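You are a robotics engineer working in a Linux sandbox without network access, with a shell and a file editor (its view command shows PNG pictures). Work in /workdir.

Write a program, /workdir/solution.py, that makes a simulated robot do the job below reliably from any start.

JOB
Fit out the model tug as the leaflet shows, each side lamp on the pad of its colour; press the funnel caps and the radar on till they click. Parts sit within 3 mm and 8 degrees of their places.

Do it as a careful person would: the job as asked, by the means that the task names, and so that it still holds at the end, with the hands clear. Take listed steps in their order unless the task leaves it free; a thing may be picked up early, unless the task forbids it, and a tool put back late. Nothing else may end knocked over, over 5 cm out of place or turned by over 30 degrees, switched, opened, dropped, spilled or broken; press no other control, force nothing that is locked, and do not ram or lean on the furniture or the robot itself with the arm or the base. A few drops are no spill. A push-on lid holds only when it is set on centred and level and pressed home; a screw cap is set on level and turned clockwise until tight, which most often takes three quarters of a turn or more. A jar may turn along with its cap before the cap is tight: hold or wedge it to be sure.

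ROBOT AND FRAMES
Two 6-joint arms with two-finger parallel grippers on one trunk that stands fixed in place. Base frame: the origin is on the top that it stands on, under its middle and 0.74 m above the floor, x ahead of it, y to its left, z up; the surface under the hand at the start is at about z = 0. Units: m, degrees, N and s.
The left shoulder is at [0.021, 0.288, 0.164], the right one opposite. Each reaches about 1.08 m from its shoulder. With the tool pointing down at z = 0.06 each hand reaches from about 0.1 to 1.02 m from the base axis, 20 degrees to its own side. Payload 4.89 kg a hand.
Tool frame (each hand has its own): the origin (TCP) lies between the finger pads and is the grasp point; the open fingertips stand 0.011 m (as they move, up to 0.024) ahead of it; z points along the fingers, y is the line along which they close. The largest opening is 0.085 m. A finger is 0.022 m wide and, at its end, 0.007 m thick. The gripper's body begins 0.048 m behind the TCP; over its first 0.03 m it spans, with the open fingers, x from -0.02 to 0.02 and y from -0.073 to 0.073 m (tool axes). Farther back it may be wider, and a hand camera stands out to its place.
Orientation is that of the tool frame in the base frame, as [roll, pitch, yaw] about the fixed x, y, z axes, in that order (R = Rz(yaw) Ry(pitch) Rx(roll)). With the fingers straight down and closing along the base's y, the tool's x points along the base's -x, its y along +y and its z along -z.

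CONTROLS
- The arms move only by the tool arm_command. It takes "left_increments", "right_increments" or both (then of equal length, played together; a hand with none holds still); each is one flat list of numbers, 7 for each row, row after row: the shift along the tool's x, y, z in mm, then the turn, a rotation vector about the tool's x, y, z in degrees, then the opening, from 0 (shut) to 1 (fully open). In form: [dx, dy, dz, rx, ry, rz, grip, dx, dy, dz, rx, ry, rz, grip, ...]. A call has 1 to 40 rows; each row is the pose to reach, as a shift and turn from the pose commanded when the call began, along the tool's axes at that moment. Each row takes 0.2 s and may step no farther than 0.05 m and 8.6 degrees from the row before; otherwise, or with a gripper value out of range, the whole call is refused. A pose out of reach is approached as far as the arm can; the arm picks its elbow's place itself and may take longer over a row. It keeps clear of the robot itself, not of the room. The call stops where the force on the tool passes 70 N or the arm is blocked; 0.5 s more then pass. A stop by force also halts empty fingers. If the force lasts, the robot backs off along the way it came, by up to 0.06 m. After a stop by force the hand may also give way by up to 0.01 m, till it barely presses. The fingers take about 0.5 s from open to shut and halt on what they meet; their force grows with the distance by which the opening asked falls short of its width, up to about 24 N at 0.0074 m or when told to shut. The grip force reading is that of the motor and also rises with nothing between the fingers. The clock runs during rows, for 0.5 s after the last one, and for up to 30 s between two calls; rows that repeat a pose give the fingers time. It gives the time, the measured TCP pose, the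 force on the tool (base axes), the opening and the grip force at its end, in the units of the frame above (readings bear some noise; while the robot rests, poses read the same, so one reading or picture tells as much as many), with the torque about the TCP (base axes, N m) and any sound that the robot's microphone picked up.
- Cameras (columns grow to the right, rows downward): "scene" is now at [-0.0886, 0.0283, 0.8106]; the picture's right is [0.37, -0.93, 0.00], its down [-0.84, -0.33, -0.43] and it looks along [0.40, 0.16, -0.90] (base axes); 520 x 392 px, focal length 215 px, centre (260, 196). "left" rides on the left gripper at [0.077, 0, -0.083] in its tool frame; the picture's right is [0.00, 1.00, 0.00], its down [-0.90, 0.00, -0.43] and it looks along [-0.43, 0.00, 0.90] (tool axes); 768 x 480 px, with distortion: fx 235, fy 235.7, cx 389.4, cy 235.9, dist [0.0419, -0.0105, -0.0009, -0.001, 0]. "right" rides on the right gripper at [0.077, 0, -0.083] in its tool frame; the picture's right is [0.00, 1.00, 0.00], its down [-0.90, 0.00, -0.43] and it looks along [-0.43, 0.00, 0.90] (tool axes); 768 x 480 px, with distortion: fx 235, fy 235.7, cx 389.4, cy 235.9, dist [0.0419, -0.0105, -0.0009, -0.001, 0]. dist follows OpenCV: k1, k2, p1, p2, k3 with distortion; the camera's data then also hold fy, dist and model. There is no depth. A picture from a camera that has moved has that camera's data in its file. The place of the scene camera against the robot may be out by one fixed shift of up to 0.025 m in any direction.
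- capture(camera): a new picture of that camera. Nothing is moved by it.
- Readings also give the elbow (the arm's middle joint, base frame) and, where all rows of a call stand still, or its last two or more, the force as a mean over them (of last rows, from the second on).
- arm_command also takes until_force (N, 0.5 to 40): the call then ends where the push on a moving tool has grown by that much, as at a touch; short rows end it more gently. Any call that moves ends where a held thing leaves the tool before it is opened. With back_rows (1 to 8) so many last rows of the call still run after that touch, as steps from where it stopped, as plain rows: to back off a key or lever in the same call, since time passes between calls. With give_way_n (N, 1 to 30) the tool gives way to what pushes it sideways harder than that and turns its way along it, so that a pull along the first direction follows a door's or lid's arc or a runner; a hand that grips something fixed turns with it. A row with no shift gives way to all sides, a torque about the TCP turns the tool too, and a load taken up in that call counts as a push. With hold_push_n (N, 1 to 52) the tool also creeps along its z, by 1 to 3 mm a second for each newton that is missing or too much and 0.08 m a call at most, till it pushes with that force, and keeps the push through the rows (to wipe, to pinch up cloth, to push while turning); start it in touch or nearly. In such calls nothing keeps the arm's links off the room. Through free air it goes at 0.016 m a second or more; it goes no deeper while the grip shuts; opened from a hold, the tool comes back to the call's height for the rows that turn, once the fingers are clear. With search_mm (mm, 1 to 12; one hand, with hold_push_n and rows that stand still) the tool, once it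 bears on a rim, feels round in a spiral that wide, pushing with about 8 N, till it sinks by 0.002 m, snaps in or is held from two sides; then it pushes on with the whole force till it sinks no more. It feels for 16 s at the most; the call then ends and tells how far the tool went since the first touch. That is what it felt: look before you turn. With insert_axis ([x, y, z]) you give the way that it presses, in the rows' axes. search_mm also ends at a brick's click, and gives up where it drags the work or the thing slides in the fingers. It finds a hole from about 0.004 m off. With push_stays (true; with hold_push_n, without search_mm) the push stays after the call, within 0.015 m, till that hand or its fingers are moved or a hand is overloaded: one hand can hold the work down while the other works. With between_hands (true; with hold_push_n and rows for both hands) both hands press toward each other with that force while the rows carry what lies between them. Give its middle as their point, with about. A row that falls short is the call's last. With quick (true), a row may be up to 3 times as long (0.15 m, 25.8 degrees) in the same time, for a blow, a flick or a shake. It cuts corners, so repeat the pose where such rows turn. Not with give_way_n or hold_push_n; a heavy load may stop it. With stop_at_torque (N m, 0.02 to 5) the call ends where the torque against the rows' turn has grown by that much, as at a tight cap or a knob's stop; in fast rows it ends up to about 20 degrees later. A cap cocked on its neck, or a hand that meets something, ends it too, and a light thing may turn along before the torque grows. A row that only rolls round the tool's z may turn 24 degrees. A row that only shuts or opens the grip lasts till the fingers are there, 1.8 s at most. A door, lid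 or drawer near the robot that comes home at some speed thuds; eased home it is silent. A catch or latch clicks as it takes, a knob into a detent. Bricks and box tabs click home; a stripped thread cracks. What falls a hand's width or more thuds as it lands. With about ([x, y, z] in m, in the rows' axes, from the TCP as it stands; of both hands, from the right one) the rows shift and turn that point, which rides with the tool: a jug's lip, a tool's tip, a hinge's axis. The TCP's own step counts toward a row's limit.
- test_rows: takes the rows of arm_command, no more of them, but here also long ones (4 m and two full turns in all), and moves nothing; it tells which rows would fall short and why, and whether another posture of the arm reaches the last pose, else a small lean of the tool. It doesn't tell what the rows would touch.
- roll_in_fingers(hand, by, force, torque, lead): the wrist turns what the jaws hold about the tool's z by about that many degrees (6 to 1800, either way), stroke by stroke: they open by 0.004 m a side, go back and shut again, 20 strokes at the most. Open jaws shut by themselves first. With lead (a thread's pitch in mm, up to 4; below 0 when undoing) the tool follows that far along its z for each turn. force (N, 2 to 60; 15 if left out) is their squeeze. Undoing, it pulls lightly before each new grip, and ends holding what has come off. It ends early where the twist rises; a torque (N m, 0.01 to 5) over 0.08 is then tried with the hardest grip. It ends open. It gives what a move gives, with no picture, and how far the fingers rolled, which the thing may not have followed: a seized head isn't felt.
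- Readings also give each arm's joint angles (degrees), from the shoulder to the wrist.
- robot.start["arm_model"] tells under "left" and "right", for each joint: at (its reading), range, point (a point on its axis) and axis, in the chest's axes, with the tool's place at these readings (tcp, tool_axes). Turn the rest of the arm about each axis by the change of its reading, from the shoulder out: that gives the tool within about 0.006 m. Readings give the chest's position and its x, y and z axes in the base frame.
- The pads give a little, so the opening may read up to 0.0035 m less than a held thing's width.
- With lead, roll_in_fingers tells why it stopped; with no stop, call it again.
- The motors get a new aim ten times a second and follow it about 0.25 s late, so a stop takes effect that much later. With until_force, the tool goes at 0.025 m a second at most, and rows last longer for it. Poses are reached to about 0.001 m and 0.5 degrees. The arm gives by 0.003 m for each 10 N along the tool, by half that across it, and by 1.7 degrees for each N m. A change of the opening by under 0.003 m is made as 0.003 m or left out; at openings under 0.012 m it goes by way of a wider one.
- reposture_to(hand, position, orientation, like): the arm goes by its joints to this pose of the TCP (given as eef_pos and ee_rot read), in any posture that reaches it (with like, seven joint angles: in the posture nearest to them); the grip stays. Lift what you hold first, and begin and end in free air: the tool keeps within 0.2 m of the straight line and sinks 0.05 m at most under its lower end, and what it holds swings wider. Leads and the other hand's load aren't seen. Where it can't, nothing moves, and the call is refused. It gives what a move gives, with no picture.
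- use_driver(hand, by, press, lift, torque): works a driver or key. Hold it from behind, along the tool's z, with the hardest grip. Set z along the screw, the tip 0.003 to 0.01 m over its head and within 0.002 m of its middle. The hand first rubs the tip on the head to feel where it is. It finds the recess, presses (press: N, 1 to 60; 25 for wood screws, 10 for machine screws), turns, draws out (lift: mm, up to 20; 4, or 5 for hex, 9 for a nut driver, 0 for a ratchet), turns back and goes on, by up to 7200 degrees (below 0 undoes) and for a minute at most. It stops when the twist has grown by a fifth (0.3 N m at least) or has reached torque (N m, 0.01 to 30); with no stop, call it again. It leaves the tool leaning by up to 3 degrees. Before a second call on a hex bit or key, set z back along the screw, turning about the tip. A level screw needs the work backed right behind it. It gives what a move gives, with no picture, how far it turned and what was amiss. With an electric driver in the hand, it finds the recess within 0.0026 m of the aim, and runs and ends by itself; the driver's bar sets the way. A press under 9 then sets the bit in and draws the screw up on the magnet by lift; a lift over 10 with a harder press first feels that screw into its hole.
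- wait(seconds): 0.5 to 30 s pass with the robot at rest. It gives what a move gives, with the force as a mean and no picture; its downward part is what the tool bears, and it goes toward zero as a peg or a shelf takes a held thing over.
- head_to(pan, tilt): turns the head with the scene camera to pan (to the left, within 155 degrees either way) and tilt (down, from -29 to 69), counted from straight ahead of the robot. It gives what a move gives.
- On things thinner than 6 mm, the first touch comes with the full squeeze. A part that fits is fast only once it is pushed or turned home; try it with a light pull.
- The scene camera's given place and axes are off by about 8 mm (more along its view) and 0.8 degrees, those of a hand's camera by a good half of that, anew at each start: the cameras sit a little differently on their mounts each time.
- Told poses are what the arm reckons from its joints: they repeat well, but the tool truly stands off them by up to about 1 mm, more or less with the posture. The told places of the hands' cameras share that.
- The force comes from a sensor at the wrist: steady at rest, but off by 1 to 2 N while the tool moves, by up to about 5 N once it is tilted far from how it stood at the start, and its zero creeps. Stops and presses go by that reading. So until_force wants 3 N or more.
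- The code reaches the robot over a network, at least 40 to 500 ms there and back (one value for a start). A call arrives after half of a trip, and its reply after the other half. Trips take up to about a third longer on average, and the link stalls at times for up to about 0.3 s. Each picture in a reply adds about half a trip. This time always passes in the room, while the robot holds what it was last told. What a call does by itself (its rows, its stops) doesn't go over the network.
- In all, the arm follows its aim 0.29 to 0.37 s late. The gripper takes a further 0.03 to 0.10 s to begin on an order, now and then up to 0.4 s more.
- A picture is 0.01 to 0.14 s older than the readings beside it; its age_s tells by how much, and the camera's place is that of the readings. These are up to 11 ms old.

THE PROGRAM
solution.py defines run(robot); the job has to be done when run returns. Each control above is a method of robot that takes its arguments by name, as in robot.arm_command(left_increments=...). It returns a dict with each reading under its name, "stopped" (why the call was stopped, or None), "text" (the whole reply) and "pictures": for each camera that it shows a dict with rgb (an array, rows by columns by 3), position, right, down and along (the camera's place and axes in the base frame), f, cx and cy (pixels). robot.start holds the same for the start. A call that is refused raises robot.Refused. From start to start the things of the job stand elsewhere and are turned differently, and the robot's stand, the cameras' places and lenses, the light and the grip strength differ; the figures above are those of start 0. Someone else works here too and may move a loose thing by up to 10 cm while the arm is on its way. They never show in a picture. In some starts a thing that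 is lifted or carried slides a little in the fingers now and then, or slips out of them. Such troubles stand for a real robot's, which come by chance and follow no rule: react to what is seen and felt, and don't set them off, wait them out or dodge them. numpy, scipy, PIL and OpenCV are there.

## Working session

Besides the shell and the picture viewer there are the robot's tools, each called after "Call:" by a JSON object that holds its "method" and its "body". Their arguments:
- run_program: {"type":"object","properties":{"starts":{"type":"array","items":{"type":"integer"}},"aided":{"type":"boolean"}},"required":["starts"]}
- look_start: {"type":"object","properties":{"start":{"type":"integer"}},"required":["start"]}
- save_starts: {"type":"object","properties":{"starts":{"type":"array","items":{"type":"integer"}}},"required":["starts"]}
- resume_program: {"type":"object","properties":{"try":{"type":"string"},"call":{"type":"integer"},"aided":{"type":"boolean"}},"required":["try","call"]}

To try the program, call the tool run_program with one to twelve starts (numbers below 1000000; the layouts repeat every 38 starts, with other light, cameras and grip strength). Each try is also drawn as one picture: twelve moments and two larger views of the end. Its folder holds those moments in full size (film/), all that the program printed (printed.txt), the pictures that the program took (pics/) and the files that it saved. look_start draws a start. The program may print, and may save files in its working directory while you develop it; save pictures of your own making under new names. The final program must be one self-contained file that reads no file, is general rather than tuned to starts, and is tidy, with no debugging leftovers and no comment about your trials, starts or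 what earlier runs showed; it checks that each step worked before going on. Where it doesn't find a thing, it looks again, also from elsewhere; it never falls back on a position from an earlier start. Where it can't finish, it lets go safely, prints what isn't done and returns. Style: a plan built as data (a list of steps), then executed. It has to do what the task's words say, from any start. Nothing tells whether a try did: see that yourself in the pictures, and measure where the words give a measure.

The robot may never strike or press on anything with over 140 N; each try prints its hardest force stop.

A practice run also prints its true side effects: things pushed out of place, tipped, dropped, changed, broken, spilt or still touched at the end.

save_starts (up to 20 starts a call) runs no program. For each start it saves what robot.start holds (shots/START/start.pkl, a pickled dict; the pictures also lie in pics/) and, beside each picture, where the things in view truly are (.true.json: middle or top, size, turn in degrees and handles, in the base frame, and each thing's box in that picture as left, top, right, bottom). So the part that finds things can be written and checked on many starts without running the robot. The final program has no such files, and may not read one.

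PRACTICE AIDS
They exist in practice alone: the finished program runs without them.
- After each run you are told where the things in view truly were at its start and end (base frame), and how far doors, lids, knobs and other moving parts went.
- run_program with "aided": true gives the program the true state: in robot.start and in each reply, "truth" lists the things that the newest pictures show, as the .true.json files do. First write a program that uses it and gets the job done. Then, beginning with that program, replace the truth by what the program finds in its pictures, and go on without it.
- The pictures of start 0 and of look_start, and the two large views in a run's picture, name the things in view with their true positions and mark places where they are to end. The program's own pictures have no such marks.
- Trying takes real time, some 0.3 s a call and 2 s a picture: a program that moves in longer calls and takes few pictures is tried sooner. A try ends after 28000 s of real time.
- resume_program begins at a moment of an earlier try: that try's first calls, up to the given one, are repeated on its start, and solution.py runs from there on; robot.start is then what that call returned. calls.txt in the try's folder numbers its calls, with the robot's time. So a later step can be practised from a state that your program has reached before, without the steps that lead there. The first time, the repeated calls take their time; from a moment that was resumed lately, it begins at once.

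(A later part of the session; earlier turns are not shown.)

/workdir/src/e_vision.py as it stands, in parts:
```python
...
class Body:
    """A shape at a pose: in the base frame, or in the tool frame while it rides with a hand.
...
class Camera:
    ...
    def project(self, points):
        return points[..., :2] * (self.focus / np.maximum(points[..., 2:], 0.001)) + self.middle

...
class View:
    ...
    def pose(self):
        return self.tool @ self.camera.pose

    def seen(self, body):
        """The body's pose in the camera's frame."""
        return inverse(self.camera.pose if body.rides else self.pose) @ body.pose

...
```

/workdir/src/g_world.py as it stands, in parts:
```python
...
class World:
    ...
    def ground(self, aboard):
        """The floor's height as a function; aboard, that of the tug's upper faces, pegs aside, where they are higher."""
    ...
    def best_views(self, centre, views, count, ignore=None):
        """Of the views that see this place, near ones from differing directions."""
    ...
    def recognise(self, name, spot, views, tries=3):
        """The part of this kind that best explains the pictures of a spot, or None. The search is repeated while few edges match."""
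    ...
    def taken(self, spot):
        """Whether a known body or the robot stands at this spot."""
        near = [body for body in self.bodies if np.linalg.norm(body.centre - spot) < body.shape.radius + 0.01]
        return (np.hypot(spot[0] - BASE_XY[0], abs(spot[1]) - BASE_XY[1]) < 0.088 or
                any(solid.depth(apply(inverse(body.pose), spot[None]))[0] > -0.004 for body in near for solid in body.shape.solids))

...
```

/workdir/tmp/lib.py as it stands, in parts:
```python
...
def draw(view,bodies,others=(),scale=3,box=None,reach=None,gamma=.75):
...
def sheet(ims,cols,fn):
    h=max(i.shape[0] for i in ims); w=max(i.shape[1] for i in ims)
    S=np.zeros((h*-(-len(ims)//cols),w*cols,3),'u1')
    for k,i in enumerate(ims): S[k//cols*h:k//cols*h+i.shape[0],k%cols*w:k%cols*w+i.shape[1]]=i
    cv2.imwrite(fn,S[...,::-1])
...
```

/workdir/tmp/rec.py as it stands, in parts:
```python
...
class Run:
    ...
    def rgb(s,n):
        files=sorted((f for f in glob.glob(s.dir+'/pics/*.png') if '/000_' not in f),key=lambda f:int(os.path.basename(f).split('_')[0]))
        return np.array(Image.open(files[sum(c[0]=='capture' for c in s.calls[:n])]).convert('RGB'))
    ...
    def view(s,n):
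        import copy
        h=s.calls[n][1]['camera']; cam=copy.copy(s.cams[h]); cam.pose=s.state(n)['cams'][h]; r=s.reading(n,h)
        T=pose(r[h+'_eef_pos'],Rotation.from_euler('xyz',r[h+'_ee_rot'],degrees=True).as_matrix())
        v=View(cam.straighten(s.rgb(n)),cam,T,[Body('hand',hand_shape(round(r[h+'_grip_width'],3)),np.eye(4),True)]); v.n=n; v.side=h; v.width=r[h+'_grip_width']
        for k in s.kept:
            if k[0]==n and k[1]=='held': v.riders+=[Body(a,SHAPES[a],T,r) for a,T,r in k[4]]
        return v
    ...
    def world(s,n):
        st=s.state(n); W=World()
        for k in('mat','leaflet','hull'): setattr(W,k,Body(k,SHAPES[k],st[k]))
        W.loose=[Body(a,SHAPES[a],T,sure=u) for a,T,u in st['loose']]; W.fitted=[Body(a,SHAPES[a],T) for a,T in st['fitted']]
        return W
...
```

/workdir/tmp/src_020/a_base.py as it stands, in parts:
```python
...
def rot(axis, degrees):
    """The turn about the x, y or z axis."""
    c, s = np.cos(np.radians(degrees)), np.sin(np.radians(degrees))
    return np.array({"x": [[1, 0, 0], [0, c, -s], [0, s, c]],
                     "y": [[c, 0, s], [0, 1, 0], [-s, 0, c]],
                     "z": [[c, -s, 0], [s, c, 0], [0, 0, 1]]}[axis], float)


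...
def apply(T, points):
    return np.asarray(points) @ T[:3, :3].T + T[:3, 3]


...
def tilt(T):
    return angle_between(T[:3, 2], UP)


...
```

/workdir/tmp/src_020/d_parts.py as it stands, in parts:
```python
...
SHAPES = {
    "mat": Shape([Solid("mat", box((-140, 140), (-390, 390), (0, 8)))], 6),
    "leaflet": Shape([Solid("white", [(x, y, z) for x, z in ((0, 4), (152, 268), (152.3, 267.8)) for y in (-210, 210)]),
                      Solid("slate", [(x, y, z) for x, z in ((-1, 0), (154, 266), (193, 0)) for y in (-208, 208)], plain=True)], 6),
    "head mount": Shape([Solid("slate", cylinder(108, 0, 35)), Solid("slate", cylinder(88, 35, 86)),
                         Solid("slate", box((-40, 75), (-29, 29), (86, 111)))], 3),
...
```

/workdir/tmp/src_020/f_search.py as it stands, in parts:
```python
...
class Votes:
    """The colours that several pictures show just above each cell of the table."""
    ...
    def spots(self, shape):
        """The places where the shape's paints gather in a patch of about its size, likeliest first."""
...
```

```bash
cd /workdir && cat src/c_paints.py src/d_parts.py tmp/rec.py tmp/lib.py; cat runs/022_start254/log.txt | cut -c1-200 | head -60
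```

```text
# ---------------------------------------------------------------- colours

# How each paint looks from shade to full light: red, green, blue and the spread of its hue in per cent.
PAINTS = {
    "mat": [(24, 46, 42, 4), (50, 84, 72, 3.5), (80, 123, 99, 3.5), (105, 158, 127, 3.5)],
    "table": [(26, 22, 16, 5), (53, 44, 32, 6), (100, 76, 53, 4), (140, 102, 68, 3.5), (175, 138, 103, 3.5)],
    "deck": [(70, 60, 40, 6), (106, 85, 58, 5), (171, 130, 80, 4), (205, 168, 114, 4)],
    "peg": [(70, 50, 25, 12), (130, 98, 56, 6), (185, 155, 105, 5)],
    "rope": [(45, 41, 31, 5), (88, 79, 59, 5), (166, 142, 100, 4)],
    "black": [(10, 14, 12, 7), (37, 39, 40, 5), (42, 37, 34, 4), (75, 73, 72, 4)],
    "slate": [(14, 17, 17, 8), (31, 37, 39, 6), (38, 50, 60, 6), (60, 66, 70, 5), (110, 113, 116, 4)],
    "white": [(65, 76, 70, 5), (115, 117, 107, 5), (206, 199, 185, 4)],
    "cream": [(62, 64, 48, 5), (101, 101, 76, 5), (220, 206, 172, 4)],
    "red": [(49, 19, 11, 16), (138, 40, 32, 10), (185, 77, 68, 10)],
    "orange": [(58, 30, 13, 9), (105, 44, 15, 8), (202, 98, 46, 12), (220, 140, 90, 7)],
    "yellow": [(55, 48, 14, 11), (100, 74, 18, 13), (208, 168, 71, 11)],
    "brass": [(55, 50, 15, 13), (108, 83, 22, 10), (200, 165, 65, 13)],
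    "green": [(7, 34, 16, 12), (14, 70, 30, 16)],
    "blue": [(18, 32, 62, 10), (45, 70, 116, 9), (80, 105, 160, 8)],
}
PAINT_INDEX = {name: i for i, name in enumerate(PAINTS)}
LEVELS, DARKEST, BRIGHTEST = 64, np.log(20), np.log(275)
UNSEEN = LEVELS ** 3


def colour_codes(rgb):
    level = ((np.log(np.clip(rgb, 0, 255) + 20) - DARKEST) / (BRIGHTEST - DARKEST) * (LEVELS - 1) + 0.5).astype(np.int32)
    return (level[..., 0] * LEVELS + level[..., 1]) * LEVELS + level[..., 2]


@lru_cache(maxsize=None)
def likeness_table():
    """For each paint and colour code, from 0 to 1: how much likelier that paint is than the surroundings."""
    r, g, b = np.meshgrid(*[np.linspace(DARKEST, BRIGHTEST, LEVELS, dtype=np.float32)] * 3, indexing="ij")
    density = np.zeros((len(PAINTS), LEVELS ** 3), np.float32)
    for row, swatches in zip(density, PAINTS.values()):
        for *rgb, spread in swatches:
            dr, dg, db = (channel.ravel() - np.log(value + 20) for channel, value in zip((r, g, b), rgb))
            hue = ((dr - dg) ** 2 + (db - dg) ** 2) / (spread / 100) ** 2
            row += (1 + hue / 12) ** -7 * np.exp(-((dr + dg + db) / 3) ** 2 / 0.15) / (spread / 100) ** 2 / len(swatches)
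    ground = density[PAINT_INDEX["mat"]] + density[PAINT_INDEX["table"]]
    likeness = density / (density + 0.5 * ground + 0.02 * density.sum(axis=0) + 0.3)
    return np.c_[likeness, np.full(len(PAINTS), 0.5, np.float32)]


@lru_cache(maxsize=None)
def shape_likeness(shape):
    return likeness_table()[shape.probes[2]].max(axis=0)


# ---------------------------------------------------------------- the kit: origins at the foot, x toward the bow, z up

PEG_HEIGHT, MAT_HEIGHT, DECK_HEIGHT = 0.009, 0.008, 0.066


def pegs(z, height, places=((0, 0),)):
    return [Solid("peg", lathe([(3, 0), (3, height - 1.6), (1.8, height)], at=(x, y, z), facets=16)) for x, y in places]


def hull_shape():
    deck = np.array(both_sides([(-167.5, 21.5), (-160.7, 34.5), (-143.3, 44.7), (-115, 48), (-50, 51.5), (40, 51.5),
                                (82.5, 47.5), (115, 40.2), (143.8, 26.2), (160.6, 12.5), (167.5, 3)]))
    places = both_sides([(-148, 22), (-112, 16), (-66, 10), (108, 27)]) + [(-18, 0), (62, 0), (140, 0)]
    return Shape([Solid("deck", prism(deck, 65.7, 66)), *pegs(66, 9, places),
                  Solid("slate", prism(deck * (1.024, 1.058), 58, 65.7) + prism(deck * (0.85, 0.6), 12, 13), plain=True),
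                  Solid("black", box((-135, 135), (-45, 45), (0, 12)), plain=True)], 2.5)


def wheelhouse_shape():
    panes = [((-18.6, 23), (-6.4, 23)), ((-2.6, 23), (9.6, 23)), ((15.8, 21.2), (23.2, 13.8)), ((25, 9.8), (25, -9.8))]
    panes += [((a, -b), (c, -d)) for (a, b), (c, d) in panes[:3]]
    return Shape([Solid("cream", prism(both_sides([(-24, 23), (14, 23), (25, 12)]), 0, 29.8)), *pegs(29.8, 8, [(-12, 0), (12, 0)]),
                  *(Solid("black", prism([*pane, *np.array(pane) * 1.008], 15, 25.5)) for pane in panes)])


def boat_shape():
    hull = np.array(both_sides([(12, 15.5), (8.3, 26.3), (0, 33), (-8.3, 26.3), (-12, 15.5)]))
    return Shape([Solid("orange", prism(hull, 0, 15.7)), Solid("white", prism(hull - 1.7 * unit(hull * (1, 0.2)), 15.7, 17.8))])


def lamp_shape(colour):
    return Shape([Solid(colour, cylinder(12.8, 0, 16)), Solid("brass", lathe([(6.4, 16), (6.4, 17), (3, 20)]))], 1.2)


def pads_shape(opening):
    """The finger pads as their own camera sees them."""
    y, tip = opening / 2 / MM, fingertip_z(opening) / MM + 0.1
    face = [(side * x, tip - z) for side in (-1, 1) for x, z in ((10.8, 37.2), (10.8, 4.1), (9.6, 1.2), (6.7, 0))]
    layers = [Solid(paint, [(x, side * (y + t), z) for x, z in face for t in span])
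              for side in (-1, 1) for paint, span in (("black", (0, 1.6)), ("slate", (1.6, 6.8)))]
    return Shape(layers + [Solid("black", box((-11, 9), (side * (y + 0.5), side * (y + 8)), (tip - 42, tip - 20)), plain=True)
                           for side in (-1, 1)], 0.7)


SHAPES = {
    "mat": Shape([Solid("mat", box((-140, 140), (-390, 390), (0, 8)))], 6),
    "leaflet": Shape([Solid("white", [(x, y, z) for x, z in ((0, 4), (152, 268), (152.3, 267.8)) for y in (-210, 210)]),
                      Solid("slate", [(x, y, z) for x, z in ((-1, 0), (154, 266), (193, 0)) for y in (-208, 208)], plain=True)], 6),
    "head mount": Shape([Solid("slate", cylinder(108, 0, 35)), Solid("slate", cylinder(88, 35, 86)),
                         Solid("slate", box((-40, 75), (-29, 29), (86, 111)))], 3),
    "hull": hull_shape(),
    "deckhouse": Shape([Solid("white", prism(both_sides([(-59, 23), (-53, 29), (53, 29), (59, 23)]), 0, 27.8)),
                        *pegs(27.8, 9, [(-38, 15), (-38, -15), (16, 0), (42, 0)])], 2),
    "roof": Shape([Solid("orange", prism(both_sides([(-30, 29), (14, 29), (32, 13)]), 0, 11.8)),
                   Solid("red", cylinder(14.6, 11.8, 12, at=(0, 21, 0))), Solid("green", cylinder(14.6, 11.8, 12, at=(0, -21, 0))),
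                   *pegs(11.8, 9, [(-19, 0), (21, 0), (0, 21), (0, -21)])]),
    "wheelhouse": wheelhouse_shape(),
    "work boat": boat_shape(),
    "winch": Shape([Solid("slate", prism(both_sides([(-14, 19), (-12, 21), (12, 21), (14, 19)]), 0, 12.2)),
                    *(Solid("slate", box((-9.5, 9.5), (side * 15.2, side * 18.6), (12.2, 31.3))) for side in (-1, 1)),
                    Solid("rope", cylinder(15, -15.2, 15.2, at=(0, 0, 22.6), axis="y"))]),
    "funnel": Shape([Solid("yellow", cylinder(22, 0, 39.7)), Solid("red", cylinder(22.2, 25.8, 32.5)), *pegs(39.7, 8)]),
    "capstan": Shape([Solid("red", cylinder(17.6, 0, 17)), Solid("red", lathe([(7.8, 17), (11.1, 22.7), (6, 24.3), (0, 25)]))]),
    "mast": Shape([Solid("white", cylinder(17.3, 0, 15.3)), Solid("white", lathe([(5.8, 15.3), (4.7, 52)])),
                   Solid("white", cylinder(18.2, 52, 55)), *pegs(55, 7.5)]),
    "radar": Shape([Solid("slate", cylinder(16, 0, 13)), Solid("blue", box((-3.8, 3.8), (-18.8, 18.8), (13, 20)))], 1.2),
    "funnel cap": Shape([Solid("black", cylinder(22.8, 0, 11.8)), Solid("black", cylinder(10, 11.8, 15.9))], 1.2),
    "searchlight": Shape([Solid("brass", cylinder(13.8, 0, 13.3)),
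                          Solid("brass", lathe([(4.9, -6.4), (6.9, -3.2), (6.9, 6.4)], at=(0, 0, 19.6), axis="x")),
                          Solid("white", cylinder(12.2, 6.4, 6.9, at=(0, 0, 19.6), axis="x"))], 1.2),
    "bollard": Shape([Solid("black", cylinder(12.6, 0, 16)), Solid("black", lathe([(6.3, 16), (8, 18.5), (5.1, 19.5), (0, 20)]))], 1.2),
    "red lamp": lamp_shape("red"),
    "green lamp": lamp_shape("green"),
}
exec(open('/workdir/tmp/lib.py').read())
from PIL import Image
class Run:
    def __init__(s,name):
        s.dir=sorted(glob.glob(f'/workdir/runs/{name}*' if name[-1]!='/' else f'/workdir/runs/{name[:-1]}'))[0]; s.calls,s.kept,s.states=pickle.load(open(s.dir+'/record.pkl','rb'))
        s.cams={}
        for h in SIDES:
            p=dict(s.calls[0][2]['pictures'][h]); p['rgb']=np.zeros((480,768,3)); s.cams[h]=Camera(p,np.eye(4))
    def rgb(s,n):
        files=sorted((f for f in glob.glob(s.dir+'/pics/*.png') if '/000_' not in f),key=lambda f:int(os.path.basename(f).split('_')[0]))
        return np.array(Image.open(files[sum(c[0]=='capture' for c in s.calls[:n])]).convert('RGB'))
    def reading(s,n,h):
        while h+'_eef_pos' not in s.calls[n][2]: n-=1
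        return s.calls[n][2]
    def state(s,n): return s.states[max([k for k in s.states if s.states[k]['n']<=n] or [min(s.states)])]
    def view(s,n):
        import copy
        h=s.calls[n][1]['camera']; cam=copy.copy(s.cams[h]); cam.pose=s.state(n)['cams'][h]; r=s.reading(n,h)
        T=pose(r[h+'_eef_pos'],Rotation.from_euler('xyz',r[h+'_ee_rot'],degrees=True).as_matrix())
        v=View(cam.straighten(s.rgb(n)),cam,T,[Body('hand',hand_shape(round(r[h+'_grip_width'],3)),np.eye(4),True)]); v.n=n; v.side=h; v.width=r[h+'_grip_width']
        for k in s.kept:
            if k[0]==n and k[1]=='held': v.riders+=[Body(a,SHAPES[a],T,r) for a,T,r in k[4]]
        return v
    def bodies(s,n,tag=None): return [Body(a,SHAPES[a],T,r) for k in s.kept if k[0]==n and tag in(None,k[1]) for a,T,r in k[4]]
    def world(s,n):
        st=s.state(n); W=World()
        for k in('mat','leaflet','hull'): setattr(W,k,Body(k,SHAPES[k],st[k]))
        W.loose=[Body(a,SHAPES[a],T,sure=u) for a,T,u in st['loose']]; W.fitted=[Body(a,SHAPES[a],T) for a,T in st['fitted']]
        return W
    def show(s,ns,box=(234,130,534,370),scale=2.5,cols=2,reach=None,tag=None):
        ims=[]
        for n in ns:
            v=s.view(n); v.riders=v.riders[:1]; im=draw(v,s.bodies(n,tag),box=box,scale=scale,reach=reach); cv2.putText(im,str(n),(5,20),0,.7,(255,255,0),2); ims.append(im)
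        sheet(ims,cols,'/workdir/tmp/o.png')
import glob,pickle,time,sys,os
SRC=['a_base','b_kin','c_paints','c_shapes','d_hand','d_parts','e_vision']+sorted(os.path.basename(f)[:-3] for f in glob.glob('/workdir/src/[f-z]_*.py'))
for _f in SRC: exec(compile(open(f'/workdir/src/{_f}.py').read(),f'/workdir/src/{_f}.py','exec'))
np.set_printoptions(precision=2,suppress=True,linewidth=200)
STARTS=[39,42,44,45,48,51,53,55,60,61,64,66,68,69,70,75]
MOUNT0=pose([.0767,0,-.0829],Rotation.from_matrix([[0,-0.9026,-0.4305],[1,0,0],[0,-0.4305,0.9026]]).as_matrix())
def mount_err(c):
    d=inverse(MOUNT0)@c.pose; return np.r_[d[:3,3]*1000,np.degrees(rotvec(d[:3,:3]))]
def draw(view,bodies,others=(),scale=3,box=None,reach=None,gamma=.75):
    O=[(b,view.outline(b,list(bodies)+list(others))) for b in bodies]
    if box is None:
        uv=np.vstack([view.camera.project(apply(view.seen(b),b.shape.corners)) for b in bodies]); c=(uv.min(0)+uv.max(0))/2; r=(uv.max(0)-uv.min(0)).max()/2+5
        box=(c[0]-r,c[1]-r,c[0]+r,c[1]+r)
    if scale>30: scale=scale/(box[2]-box[0])
    size=(round((box[2]-box[0])*scale),round((box[3]-box[1])*scale))
    im=cv2.warpAffine((255*(view.rgb/255.)**gamma).astype('u1'),np.array([[scale,0,-box[0]*scale],[0,scale,-box[1]*scale]],float),size,flags=cv2.INTER_CUBIC)
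    for b,o in O:
        for p in (o[1]-box[:2])*scale: cv2.circle(im,tuple(int(v) for v in (p*16).round()),10,(255,0,255),-1,cv2.LINE_AA,4)
        if reach:
            m=view.find_edges(b,list(bodies)+list(others),reach)
            for p,w in zip((m[1]-box[:2])*scale,m[3]):
                if w>.2: cv2.circle(im,tuple(int(v) for v in (p*16).round()),8,(0,255,255),-1,cv2.LINE_AA,4)
    return im
def sheet(ims,cols,fn):
    h=max(i.shape[0] for i in ims); w=max(i.shape[1] for i in ims)
    S=np.zeros((h*-(-len(ims)//cols),w*cols,3),'u1')
    for k,i in enumerate(ims): S[k//cols*h:k//cols*h+i.shape[0],k%cols*w:k%cols*w+i.shape[1]]=i
    cv2.imwrite(fn,S[...,::-1])
View.rgb=property(lambda v:np.clip(v.image/16,0,255).astype('u1'))
def load(n,cal=None):
    A=pickle.load(open(f'/workdir/data/s{n}.pkl','rb')); V={}; M={}
    for h in ('left','right'):
        cam=Camera([p for p in A if p['hand']==h][0],np.eye(4)); cam.pose=cal[n,h] if cal else MOUNT0.copy()
        V[h]=[]
        for p in A:
            if p['hand']==h:
                v=View(cam.straighten(p['rgb']),cam,pose(p['tcp'],p['R']),[Body('hand',hand_shape(round(p['width'],3)),np.eye(4),True)]); v.tag=p['tag']; v.told=np.array(p['position']); v.width=p['width']; v.side=h; V[h].append(v)
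    return V,M,pickle.load(open(f'/workdir/data/t{n}.pkl','rb'))
def ortho(v,T,xs,ys,z,res=.25):
    X,Y=np.meshgrid(np.arange(*xs,res),np.arange(ys[1],ys[0],-res)); P=np.stack([X,Y,X*0+z],-1)*MM
    uv=v.camera.project(apply(inverse(v.pose)@T,P)).astype('f4')
    return cv2.remap(v.rgb,uv,None,cv2.INTER_CUBIC)
NAMES={'tug hull':'hull','wheelhouse roof':'roof','towing winch':'winch','red side lamp':'red lamp','green side lamp':'green lamp','tug project board':'mat'}
def short(n): return NAMES.get(n,'leaflet' if 'leaflet' in n else n)
def all_truth(n):
    import json
    TT=pickle.load(open(f'/workdir/data/t{n}.pkl','rb')) if os.path.exists(f'/workdir/data/t{n}.pkl') else []
    for c in('left','right','scene'):
        for t in json.load(open(f'/workdir/shots/{n%38}/pics/000_{c}.true.json'))['things']:
            if not any(u['name']==t['name'] and np.linalg.norm(np.subtract(u['centre'],t['centre']))<.004 for u in TT): TT.append(t)
    return [dict(t,name=short(t['name'])) for t in TT]
def wire(v,bodies,gamma=.7):
    im=(255*(np.clip(v.rgb,0,255)/255.)**gamma).astype('u1')
    for b in bodies:
        for so in b.shape.solids:
            P=apply(v.seen(b),so.corners)
            if P[:,2].min()>.01: cv2.polylines(im,[cv2.convexHull((v.camera.project(P)*8).astype('i4'))],True,(255,0,255),1,cv2.LINE_AA,3)
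    return im
6 11s room 0.18 0.22 0.30
45 76s room 0.15 0.37 0.23
45 76s room 0.17 0.35 0.28
45 76s survey 92.87 missing ['wheelhouse', 'winch'] hull [271.5 49.7 45.5] -90.84 0.03 radar:0.67 work boat:0.53
45 76s STEP 0 bollard cpu 92.88 MB 249
45 76s move bollard final right at [ 386. -246.   18.] w16 tilt0 lean0>0 sure=True cost0.0
48 111s confirm 1.37 1.18 [0.1 -0.2 -0.0 0.0 0.0 -0.0]
50 115s at grasp [0.2 0.1 -0.1 -0.2 0.1 -0.1] [-0.7 0.4 1.3]
51 117s width 15.60 15.80 [-0.2 0.0 1.6]
52 117s settled 0.24 [0.2 0.0 -0.0] [-0.0 0.5 -0.0]
55 123s held 0.28 0.29 [0.0 -0.0 0.1 -0.1 -0.2 0.0]
55 123s hull 0.31 [-0.5 -0.2 -0.7 -0.1 0.2 0.1]
57 126s held 0.22 0.24 [0.1 0.1 0.0 0.3 -0.8 0.0]
57 126s hull 0.30 [-0.3 -0.1 0.2 -0.0 0.0 -0.1]
58 127s lined up [0.3 -0.4 11.9]
60 132s lowered [0.3 -0.0 0.4]
63 135s hull 0.29 [0.3 -0.1 -0.0 -0.1 -0.0 0.0]
63 135s sits bollard 0.75 0.26 [0.1 0.1 0.2 -0.2 0.2 -0.1] []
63 135s STEP 1 bollard cpu 114.58 MB 249
63 135s move bollard final right at [ 350. -131.   18.] w16 tilt0 lean0>0 sure=True cost0.0
65 139s confirm 1.15 1.17 [-0.2 0.1 -0.0 0.0 -0.0 0.0]
67 144s at grasp [0.6 0.9 -0.7 0.2 0.0 0.1] [-0.3 -0.2 1.0]
68 145s width 15.60 15.80 [-0.4 0.3 1.1]
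69 145s settled 0.23 [-0.1 0.1 -0.0] [-0.3 0.6 -0.0]
72 151s SLID 0.05 0.28 [-0.0 -0.0 -1.1 -0.1 -0.4 -0.0]
72 151s hull 0.27 [0.0 0.4 -0.3 0.1 0.1 0.2]
74 153s held 0.25 0.26 [0.1 -0.0 -0.1 -0.1 -0.3 0.0]
74 153s hull 0.24 [-0.2 0.2 -0.0 -0.0 0.0 -0.0]
75 154s lined up [-0.0 0.2 11.7]
76 158s lowered [0.1 0.2 0.5]
79 162s hull 0.26 [-0.0 -0.5 0.3 -0.0 -0.1 -0.1]
79 162s sits bollard 0.94 0.31 [0.1 0.2 0.0 -0.0 0.2 0.2] []
79 162s STEP 2 bollard cpu 115.34 MB 249
79 162s move bollard final right at [473. -97.  18.] w16 tilt0 lean0>0 sure=True cost0.0
81 166s confirm 1.27 0.98 [0.4 -0.2 -0.0 0.0 -0.0 -0.1]
83 170s at grasp [-1.5 0.2 0.9 0.0 0.2 -0.3] [0.0 -0.3 0.6]
84 172s width 15.60 15.80 [-0.3 -0.3 0.3]
85 172s settled 0.26 [-0.3 0.1 -0.1] [-0.3 0.7 0.0]
88 177s held 0.30 0.31 [-0.1 -0.0 0.1 0.2 0.4 0.0]
88 177s hull 0.29 [0.2 0.2 0.2 0.0 -0.0 -0.1]
90 179s held 0.22 0.25 [-0.1 0.0 0.0 0.2 0.9 0.0]
90 179s hull 0.31 [0.0 0.2 0.4 0.1 0.1 -0.0]
91 180s lined up [-0.5 0.3 11.5]
93 186s lowered [-0.7 0.3 0.1]
96 189s hull 0.29 [-0.0 -0.1 -0.2 -0.1 -0.1 0.0]
96 189s sits bollard 0.79 0.28 [-0.0 0.2 0.2 0.0 0.1 -0.3] []
96 189s STEP 3 bollard cpu 116.13 MB 249
96 189s move bollard final right at [414. -50.  18.] w16 tilt0 lean0>0 sure=True cost0.0
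98 192s confirm 1.28 1.02 [-0.3 0.0 -0.0 -0.0 -0.0 0.1]
100 196s at grasp [0.8 -0.3 0.7 -0.1 0.2 0.4] [-0.3 -0.1 0.1]
101 198s width 15.60 15.80 [-0.2 0.0 0.8]
102 198s settled 0.25 [-0.1 -0.1 -0.1] [0.5 0.8 -0.0]
105 202s held 0.17 0.17 [0.1 0.0 -0.1 0.0 0.1 0.0]
105 202s hull 0.30 [0.0 -0.1 0.3 0.1 0.1 0.1]
107 205s held 0.16 0.17 [0.1 -0.0 -0.1 -0.1 -0.1 -0.0]
107 205s hull 0.31 [0.2 0.2 -0.1 0.0 -0.1 -0.0]
108 206s lined up [-0.5 0.4 11.7]
110 211s lowered [0.3 -0.1 0.0]
113 215s hull 0.30 [-0.0 -0.5 0.1 -0.1 0.1 0.1]
113 215s sits bollard 0.96 0.33 [0.0 -0.1 0.2 0.0 -0.0 0.4] []
```

```bash
cd /workdir && export OMP_NUM_THREADS=1 && grep -n "survey\|TROUBLE\|inspect" runs/022_start254/log.txt | cut -c1-220; cat > tmp/w254.py <<'E'
exec(open('tmp/rec.py').read())
R=Run('022_start254/'); n0=R.states[0]['n']; ns=[n for n in range(1,n0+1) if R.calls[n][0]=='capture']; V=[R.view(n) for n in ns[2:]]; W=R.world(n0)
print([(b.name,(b.centre*1000).round()) for b in W.loose])
spot=np.array([.360,.364,.02])
bv=W.best_views(spot,V,4)
b=Body('winch',SHAPES['winch'],pose((.360,.364,.008),rot('z',109)))
sheet([draw(v,[b],scale=400,gamma=1) for v in bv]+[cv2.resize(v.rgb,(400,250)) for v in bv],4,'tmp/o.png')
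votes=Votes(V,W.ground(False),[x for x in W.bodies if x not in W.loose])
sp=votes.spots(SHAPES['winch']); print([(s*1000).round() for s in sp if not W.taken(s)][:12])
f=W.recognise('winch',spot,V); print(f and (f.mark,f.edges,f.centre,tilt(f.pose)))
for v in bv:
    p=v.camera.project(apply(v.seen(b),np.array([[.012,0,.0122],[0,.017,.0313],[0,0,.03],[.03,0,0]]))); print([v.rgb[int(round(y)),int(round(x))].tolist() for x,y in p])
E
python3 tmp/w254.py
```

```text
4:45 76s survey 92.87 missing ['wheelhouse', 'winch'] hull [271.5 49.7 45.5] -90.84 0.03 radar:0.67 work boat:0.53
63:119 227s inspect capstan 1.33 0.42 [0.4 0.1 -0.0 0.1 -0.8 30.4] 0.46
79:143 270s inspect work boat 0.94 0.24 [1.0 -0.9 0.0 -0.1 0.4 0.1] 0.41
95:201 365s survey 203.87 missing ['wheelhouse', 'winch'] hull [271.8 49.7 45.5] -90.81 0.21 
96:201 365s TROUBLE no winch is to be seen
98:241 462s survey 258.51 missing ['wheelhouse', 'winch'] hull [271.6 49.7 45.4] -90.79 0.14 radar:0.74 deckhouse:0.64
99:241 462s TROUBLE no winch is to be seen
113:293 576s survey 311.94 missing ['wheelhouse', 'winch'] hull [271.6 49.7 45.6] -90.81 0.11 radar:0.73
114:293 576s TROUBLE no winch is to be seen
116:333 670s survey 369.31 missing ['wheelhouse', 'winch'] hull [271.7 49.4 45.5] -90.82 0.12 
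117:333 670s TROUBLE no winch is to be seen
131:384 780s survey 437.07 missing ['wheelhouse', 'winch'] hull [271.6 49.7 45.6] -90.86 0.24 
132:384 780s TROUBLE no winch is to be seen
134:424 875s survey 496.11 missing ['wheelhouse', 'winch'] hull [271.7 49.8 45.6] -90.79 0.15 radar:0.78 deckhouse:0.60
135:424 875s TROUBLE no winch is to be seen
[('capstan', array([ 388., -340.,   20.])), ('bollard', array([ 386., -246.,   18.])), ('bollard', array([ 350., -131.,   18.])), ('green lamp', array([ 423., -220.,   18.])), ('searchlight', array([ 334., -330.,   21.])), ('funnel cap', array([ 281., -254.,   16.])), ('red lamp', array([ 468., -198.,   18.])), ('funnel', array([ 256., -147.,   32.])), ('bollard', array([414., -50.,  18.])), ('deckhouse', array([198., 381.,  25.])), ('funnel', array([156., -53.,  24.])), ('mast', array([ 513., -239.,    9.])), ('bollard', array([473., -97.,  18.])), ('funnel cap', array([ 483., -338.,   13.])), ('roof', array([439., 344.,  18.])), ('radar', array([372.,  72.,  16.])), ('work boat', array([403., 255.,  17.]))]
[array([264., 203.,  19.]), array([297., 197.,  19.]), array([330.,  14.,  19.]), array([330.,  59.,  19.]), array([282., -97.,  19.]), array([330., 137.,  19.]), array([351., 350.,  19.]), array([381., 362.,  19.]), array([ 561., -559.,   11.])]
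(np.float64(0.29381908300801746), np.float64(0.035778625044073996), array([0.35, 0.36, 0.02]), np.float64(103.25656657699291))
[[112, 99, 89], [165, 148, 134], [233, 183, 125], [86, 115, 85]]
[[122, 109, 96], [155, 145, 134], [209, 159, 104], [80, 105, 76]]
[[81, 64, 48], [52, 51, 49], [118, 90, 58], [44, 59, 45]]
[[133, 105, 73], [126, 116, 108], [207, 159, 106], [56, 79, 59]]
```

View /workdir/tmp/o.png

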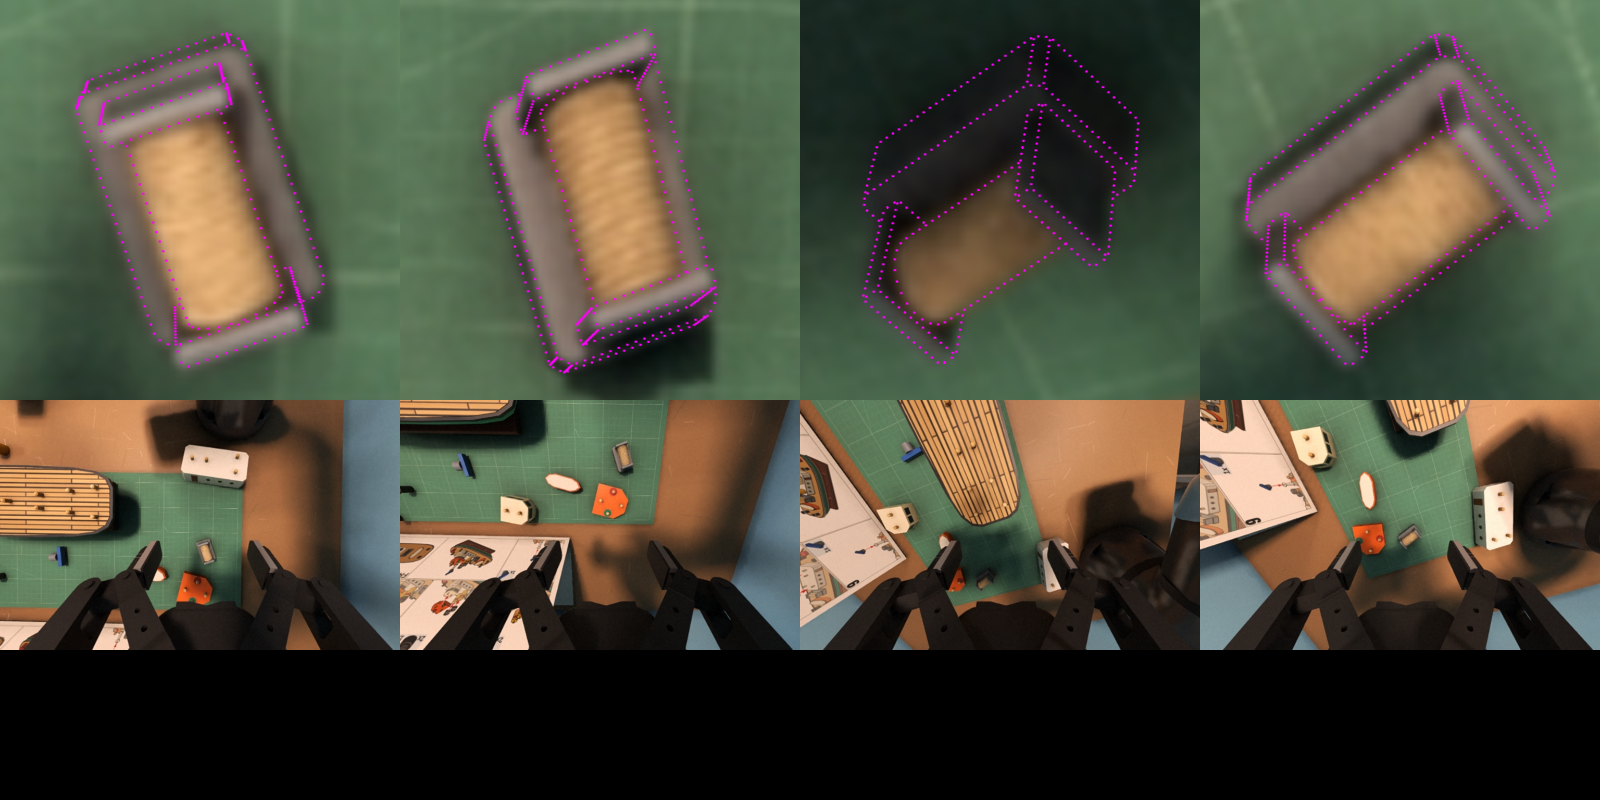

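```bash
cd /workdir && cat src/e_vision.py src/k_hand.py
```

```text
# ---------------------------------------------------------------- pictures

@dataclass(eq=False)
class Body:
    """A shape at a pose: in the base frame, or in the tool frame while it rides with a hand.

    Its mark tells how well it matched the pictures in which it was found, edges what share of its edges they showed.
    One that isn't sure needs a close look."""
    name: str
    shape: Shape
    pose: np.ndarray
    rides: bool = False
    mark: float = 0
    edges: float = 0
    sure: bool = False
    clicked: bool = False
    can_wait: bool = False
    views: list = field(default_factory=list)

    @property
    def centre(self):
        return apply(self.pose, self.shape.centre)


class Camera:
    """A hand's camera, with its pose in the tool frame; its pictures are straightened to those of a pinhole."""

    def __init__(self, picture, tool):
        self.middle, self.size = np.array([picture["cx"], picture["cy"]], np.float32), np.array(picture["rgb"].shape[1::-1])
        self.focus = np.float32(1.045 * picture["f"])
        told, wanted = (np.array([[fx, 0, picture["cx"]], [0, fy, picture["cy"]], [0, 0, 1]])
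                        for fx, fy in ((picture["f"], picture["fy"]), (self.focus, self.focus)))
        self.maps = cv2.initUndistortRectifyMap(told, np.array(picture["dist"]), None, wanted, tuple(self.size), cv2.CV_32FC1)
        self.pose = rigid(inverse(tool) @ pose(picture["position"], np.c_[picture["right"], picture["down"], picture["along"]]))

    def straighten(self, rgb):
        """The picture without distortion, a little smoothed, in sixteenths of a colour level."""
        straight = cv2.remap(rgb.astype(np.float32), *self.maps, cv2.INTER_CUBIC, borderMode=cv2.BORDER_REPLICATE)
        return np.int16(16 * cv2.GaussianBlur(straight, (0, 0), 0.6))

    def project(self, points):
        return points[..., :2] * (self.focus / np.maximum(points[..., 2:], 0.001)) + self.middle

    def frames(self, pixels, margin=4):
        return np.all((pixels > margin) & (pixels < self.size - 1 - margin), axis=-1)


class View:
    """A picture of a hand's camera, with the pose of that hand and the bodies that rode with it."""

    def __init__(self, image, camera, tool, riders):
        self.image, self.camera, self.tool, self.riders = image, camera, tool, riders

    @property
    def pose(self):
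        return self.tool @ self.camera.pose

    def seen(self, body):
        """The body's pose in the camera's frame."""
        return inverse(self.camera.pose if body.rides else self.pose) @ body.pose

    def hidden(self, points, bodies):
        """Which of these points of the camera's frame lie behind one of the bodies."""
        hidden, sight = np.zeros(len(points), bool), unit(points)
        for body in [*self.riders, *bodies]:
            T = self.seen(body)
            centre = apply(T, body.shape.centre)
            near = np.flatnonzero(~hidden & (centre @ centre - (sight @ centre) ** 2 < body.shape.radius ** 2))
            if len(near):
                back = inverse(T)
                hidden[near] = body.shape.hides(apply(back, points[near]), back[:3, 3])
        return hidden

    def window(self, centre, radius, bodies):
        """The colour codes round a place, blanked where something stands before it."""
        point = apply(inverse(self.pose), centre)
        half = 1.2 * radius * self.camera.focus * np.linalg.norm(point) / max(point[2], 0.03) ** 2
        low, high = (np.clip(self.camera.project(point) + side * half, 2, self.camera.size - 2).astype(int) for side in (-1, 1))
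        codes = np.full(self.image.shape[:2], UNSEEN, np.int32)
        if np.all(high > low):
            u, v = np.meshgrid(*(np.linspace(a, b, 48) for a, b in zip(low, high)))
            rays = unit(np.c_[(np.c_[u.ravel(), v.ravel()] - self.camera.middle) / self.camera.focus, np.ones(u.size)])
            hidden = self.hidden(rays * max(np.linalg.norm(point) - 0.5 * radius, 0.15 * (radius > 0.1)), bodies).reshape(u.shape)
            hidden = cv2.resize(cv2.dilate(hidden.astype(np.uint8), None), tuple(high - low), interpolation=cv2.INTER_NEAREST)
            area = np.s_[low[1]:high[1], low[0]:high[0]]
            codes[area] = np.where(hidden, UNSEEN, colour_codes(self.image[area] / np.float32(16)))
        return codes

    def outline(self, body, bodies):
        """The body's edge samples in sight: points, pixels, outward directions, lengths in pixels, paints, and which are creases."""
        T, edges = self.seen(body), body.shape.edges
        sight = inverse(T)[:3, 3] - edges[:, :3]
        a, b = edges[:, 6:9], edges[:, 9:12]
        sees_a, sees_b = np.einsum("ij,ij->i", sight, a) > 0, np.einsum("ij,ij->i", sight, b) > 0
        crease = sees_a & sees_b & (np.einsum("ij,ij->i", a, b) < 0.8)
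        rows = np.flatnonzero((sees_a != sees_b) | crease)
        points = apply(T, edges[rows, :3])
        framed = self.camera.frames(self.camera.project(points)) & (points[:, 2] > 0.02)
        rows = rows[framed][~self.hidden(points[framed], [body, *(other for other in bodies if other is not body)])]
        edges = edges[rows]
        pixels, ahead, outside = (self.camera.project(apply(T, edges[:, :3] + 0.1 * MM * step))
                                  for step in (0, edges[:, 3:6], edges[:, 6:9] + edges[:, 9:12]))
        along = (ahead - pixels) / (0.1 * MM)
        across = unit(along[:, ::-1] * [1, -1])
        across *= np.where(np.einsum("ij,ij->i", across, outside - pixels) < 0, -1, 1)[:, None]
        return edges[:, :3], pixels, across, np.linalg.norm(along, axis=1) * edges[:, 12], edges[:, 13].astype(int), crease[rows]

    def find_edges(self, body, bodies, reach):
        """For the body's edge samples, the likeliest step in colour within reach pixels: points, pixels, directions, weights, most weight."""
        points, pixels, across, lengths, paints, crease = self.outline(body, bodies)
        if len(points) == 0:
            return points, pixels, across, lengths, 0
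        steps = np.arange(-np.ceil(2 * reach) - 4, np.ceil(2 * reach) + 5) / 2
        where = (pixels[:, None] + steps[:, None] * across[:, None]).astype(np.float32)
        colours = np.maximum(cv2.remap(self.image, where, None, cv2.INTER_CUBIC, borderMode=cv2.BORDER_REPLICATE), 0) / np.float32(16)
        contrast = np.linalg.norm(colours[:, 2:] - colours[:, :-2], axis=2)
        before, peak, after = contrast[:, 2:-4], contrast[:, 3:-3], contrast[:, 4:-2]
        likeness = likeness_table()[paints[:, None], colour_codes(colours)]
        inside, outside = likeness[:, 1:-7], likeness[:, 7:-1]
        fitting = np.where(crease[:, None], 0.6 * np.minimum(inside, outside) + 0.1, (inside + 0.05) / (inside + 0.7 * outside + 0.25))
        strength = fitting * peak ** 2 / (peak ** 2 + 20 + 0.3 * colours[:, 4:-4].mean(axis=2)) * (peak >= before) * (peak >= after)
        merit = strength * peak ** 0.3 * np.exp(-1.5 * (steps[4:-4] / reach) ** 2)
        best = np.arange(len(points)), merit.argmax(axis=1)
        summit = (before - after)[best] / np.minimum((before - 2 * peak + after)[best], -1e-6)
        offset = steps[4:-4][best[1]] + 0.25 * np.clip(summit, -1, 1)
        return points, pixels + offset[:, None] * across, across, strength[best] * np.minimum(lengths, 3), np.minimum(lengths, 3).sum()


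# ---------------------------------------------------------------- fitting shapes to edges

class Unknown:
    """A rigid move of some bodies, or of a camera on its mount, about a frame; slack is its spread in mm and degrees."""

    def __init__(self, movers, frame, slack):
        self.movers = movers
        self.frame = self.start = rigid(frame)
        self.slack = np.r_[np.array(slack[:3]) * MM, np.radians(slack[3:])]

    @property
    def moved(self):
        change = inverse(self.start) @ self.frame
        return np.r_[change[:3, 3], rotvec(change[:3, :3])]

    def move_to(self, frame):
        change, self.frame = frame @ inverse(self.frame), frame
        for mover in self.movers:
            mover.pose = rigid(change @ mover.pose)

    def influence(self, view, body, points, gradients):
        """How the six parts of the move change residuals with these gradients at these points of the camera's frame."""
        if view.camera in self.movers:
            frame, sign = inverse(view.camera.pose) @ self.frame, -1
        elif body in self.movers:
            frame, sign = inverse(view.camera.pose if body.rides else view.pose) @ self.frame, 1
        else:
            return np.zeros((len(points), 6))
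        gradients = sign * gradients @ frame[:3, :3]
        return np.c_[gradients, np.cross(apply(inverse(frame), points), gradients)]


def fit(unknowns, sightings, bodies, reaches=(4, 2.5, 1.5), weigh=None):
    """Makes the unknown moves that lay the edges of each (view, body) on its picture's. Returns the share of edges found."""
    slack = np.concatenate([unknown.slack for unknown in unknowns])
    for reach in reaches:
        matches = [(view, body, *view.find_edges(body, bodies, reach)) for view, body in sightings]
        for tolerance in reach * np.array([0.6, 0.4, 0.3]):
            H = np.diag(1 / slack ** 2)
            g = np.concatenate([unknown.moved for unknown in unknowns]) / slack ** 2
            found = 0
            for view, body, local, pixels, across, weights, _ in matches:
                points = apply(view.seen(body), local)
                errors = np.einsum("ij,ij->i", view.camera.project(points) - pixels, across)
                gradients = across * view.camera.focus / points[:, 2:]
                gradients = np.c_[gradients, -np.einsum("ij,ij->i", gradients, points[:, :2]) / points[:, 2]]
                J = np.hstack([unknown.influence(view, body, points, gradients) for unknown in unknowns])
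                weights = weights / (1 + (errors / tolerance) ** 2) ** 2
                found += weights.sum()
                if weigh:
                    weights = weights * weigh(body, local)
                H, g = H + J.T @ (J * weights[:, None]), g + J.T @ (errors * weights)
            for unknown, step in zip(unknowns, np.linalg.solve(H, -g).reshape(-1, 6)):
                unknown.move_to(unknown.frame @ pose(step[:3], from_rotvec(step[3:])))
    return found / (sum(match[-1] for match in matches) + 10)


def fit_from(offsets, unknown, sightings, bodies, reaches):
    """Fits from each of these offsets of the unknown's frame and keeps the best. Returns its share of edges found."""
    first, options = unknown.frame, []
    for offset in offsets:
        unknown.start = first @ offset
        unknown.move_to(unknown.start)
        options.append((fit([unknown], sightings, bodies, reaches), unknown.frame))
    share, unknown.start = max(options, key=lambda option: option[0])
    unknown.move_to(unknown.start)
    return share


def grid(xs=(0,), ys=(0,), zs=(0,)):
    return [pose(np.array(shift) * MM) for shift in itertools.product(xs, ys, zs)]


def aim_at_pads(views, opening):
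    """Moves a camera on its mount till it sees its own pads where they are. Returns that sighting."""
    camera, pads = views[0].camera, Body("pads", pads_shape(opening), np.eye(4), rides=True)
    mean = View(np.int16(sum(view.image / np.float32(len(views)) for view in views)), camera, np.eye(4), [])
    grey = ndimage.gaussian_filter(mean.image.mean(axis=2), 1)
    patches = ndimage.label(grey < 0.6 * np.median(grey[-40:, 100:200]) + 0.4 * np.median(grey[:len(grey) // 2]))[0]
    rows, columns = np.nonzero(np.isin(patches, patches[-1][patches[-1] > 0]))
    aside = (columns - camera.middle[0]) / camera.focus
    tips = np.array([(columns[half & (rows == rows[half].min() + 1)].mean(), rows[half].min())
                     for half in (np.abs(aside - 0.5 * side) < 0.5 for side in (-1, 1))])
    between_tips = np.r_[tips.mean(axis=0) - camera.middle, camera.focus] * (opening + 0.002) / np.ptp(tips[:, 0])
    camera.pose = shifted(camera.pose, (0.009, 0, fingertip_z(opening)) - apply(camera.pose, between_tips))
    unknown = Unknown([camera], pose(camera.pose[:3, 3]), (3, 3, 3, 0.1, 0.1, 0.1))
    fit_from(grid((-2, 0, 2), (0,), (-4, -2, 0, 2, 4)), unknown, [(mean, pads)], [], (6, 3, 2))
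    return mean, pads


# ---------------------------------------------------------------- driving a hand

class Trouble(Exception):
    """Something went otherwise than planned."""


class Obstructed(Trouble):
    """The hand can't go, or take hold, where it was meant to."""


class Failure(Trouble):
    """All that was tried for a part has come to nothing."""


class Hand:
    """One arm with its gripper and camera. Tool is its measured pose, aim the one last commanded."""

    def __init__(self, robot, name):
        self.robot, self.name, self.side = robot, name, SIDES[name]
        self.opening, self.held, self.clicked = WIDEST, None, False
        self.note(robot.start)
        self.aim, self.camera = self.tool, Camera(robot.start["pictures"][name], self.tool)

    def note(self, reply):
        position, angles, self.width = (reply[f"{self.name}_{key}"] for key in ("eef_pos", "ee_rot", "grip_width"))
        self.force = np.array(reply[f"{self.name}_contact_force"])  #dev
        self.tool = pose(position, Rotation.from_euler("xyz", angles, degrees=True).as_matrix())
        self.clicked |= any(line.startswith("heard") and ("snap" in line or "click" in line) for line in reply["text"].splitlines())

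    def send(self, poses, **options):
        """One command, with a row for each tool pose. Returns why it was cut short, if it was."""
        rows = [[*D[:3, 3] / MM, *np.degrees(rotvec(D[:3, :3])), self.opening / WIDEST] for D in inverse(self.aim) @ poses]
        try:
            reply = self.robot.arm_command(**{f"{self.name}_increments": np.ravel(rows).tolist()}, **options)
        except self.robot.Refused as refusal:
            raise Obstructed(f"a move was refused: {refusal}") from None
        self.note(reply)
        cut = reply["stopped"] or ("the arm fell short" if "out of reach" in reply["text"] else "")
        self.aim = self.tool if cut or "hold_push_n" in options else rigid(poses[-1])
        if "left the tool" in cut:
            raise Trouble("the part slipped out of the fingers")
        return cut

    def play(self, path):
        """Moves through tool poses in free air. If it is stopped, it goes a little way back."""
        way = [self.aim, *path]
        for first in range(0, len(path), 20):
            if cut := self.send(path[first:first + 20]):
                reached = int(np.argmin([distance(T, self.tool) + twist(T, self.tool) / 300 for T in way[:first + 21]]))
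                for T in way[max(0, reached - 3):reached + 1][::-1]:
                    self.send(self.rows_to(T))
                raise Obstructed(cut)
        if distance(self.tool, path[-1]) > 0.0025 or twist(self.tool, path[-1]) > 1.5:
            self.aim = self.tool
            self.send(self.rows_to(path[-1]) + path[-1:])

    def rows_to(self, goal, step=0.03):
        count = min(int(max(distance(self.aim, goal) / step, twist(self.aim, goal) / 6)) + 1, 39)
        return [between(self.aim, goal, (k + 1) / count) for k in range(count)]

    def line(self, goal, step=0.03):
        self.play(self.rows_to(goal, step) + [goal])

    def feel(self, goal, force, step=MM):
        """Moves straight toward a tool pose till the push has grown by this force. Returns whether it did."""
        cut = self.send(self.rows_to(goal, step), until_force=force)
        if cut and "as was asked" not in cut:
            raise Obstructed(cut)
        return bool(cut)

    def set_opening(self, opening):
        self.opening = min(opening, WIDEST)
        self.send([self.aim] * 2)

    def look(self):
        picture = self.robot.capture(camera=self.name)["pictures"][self.name]
        riders = [Body("hand", hand_shape(round(self.width, 3)), np.eye(4), rides=True), *filter(None, [self.held])]
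        return View(self.camera.straighten(picture["rgb"]), self.camera, self.tool, riders)
```

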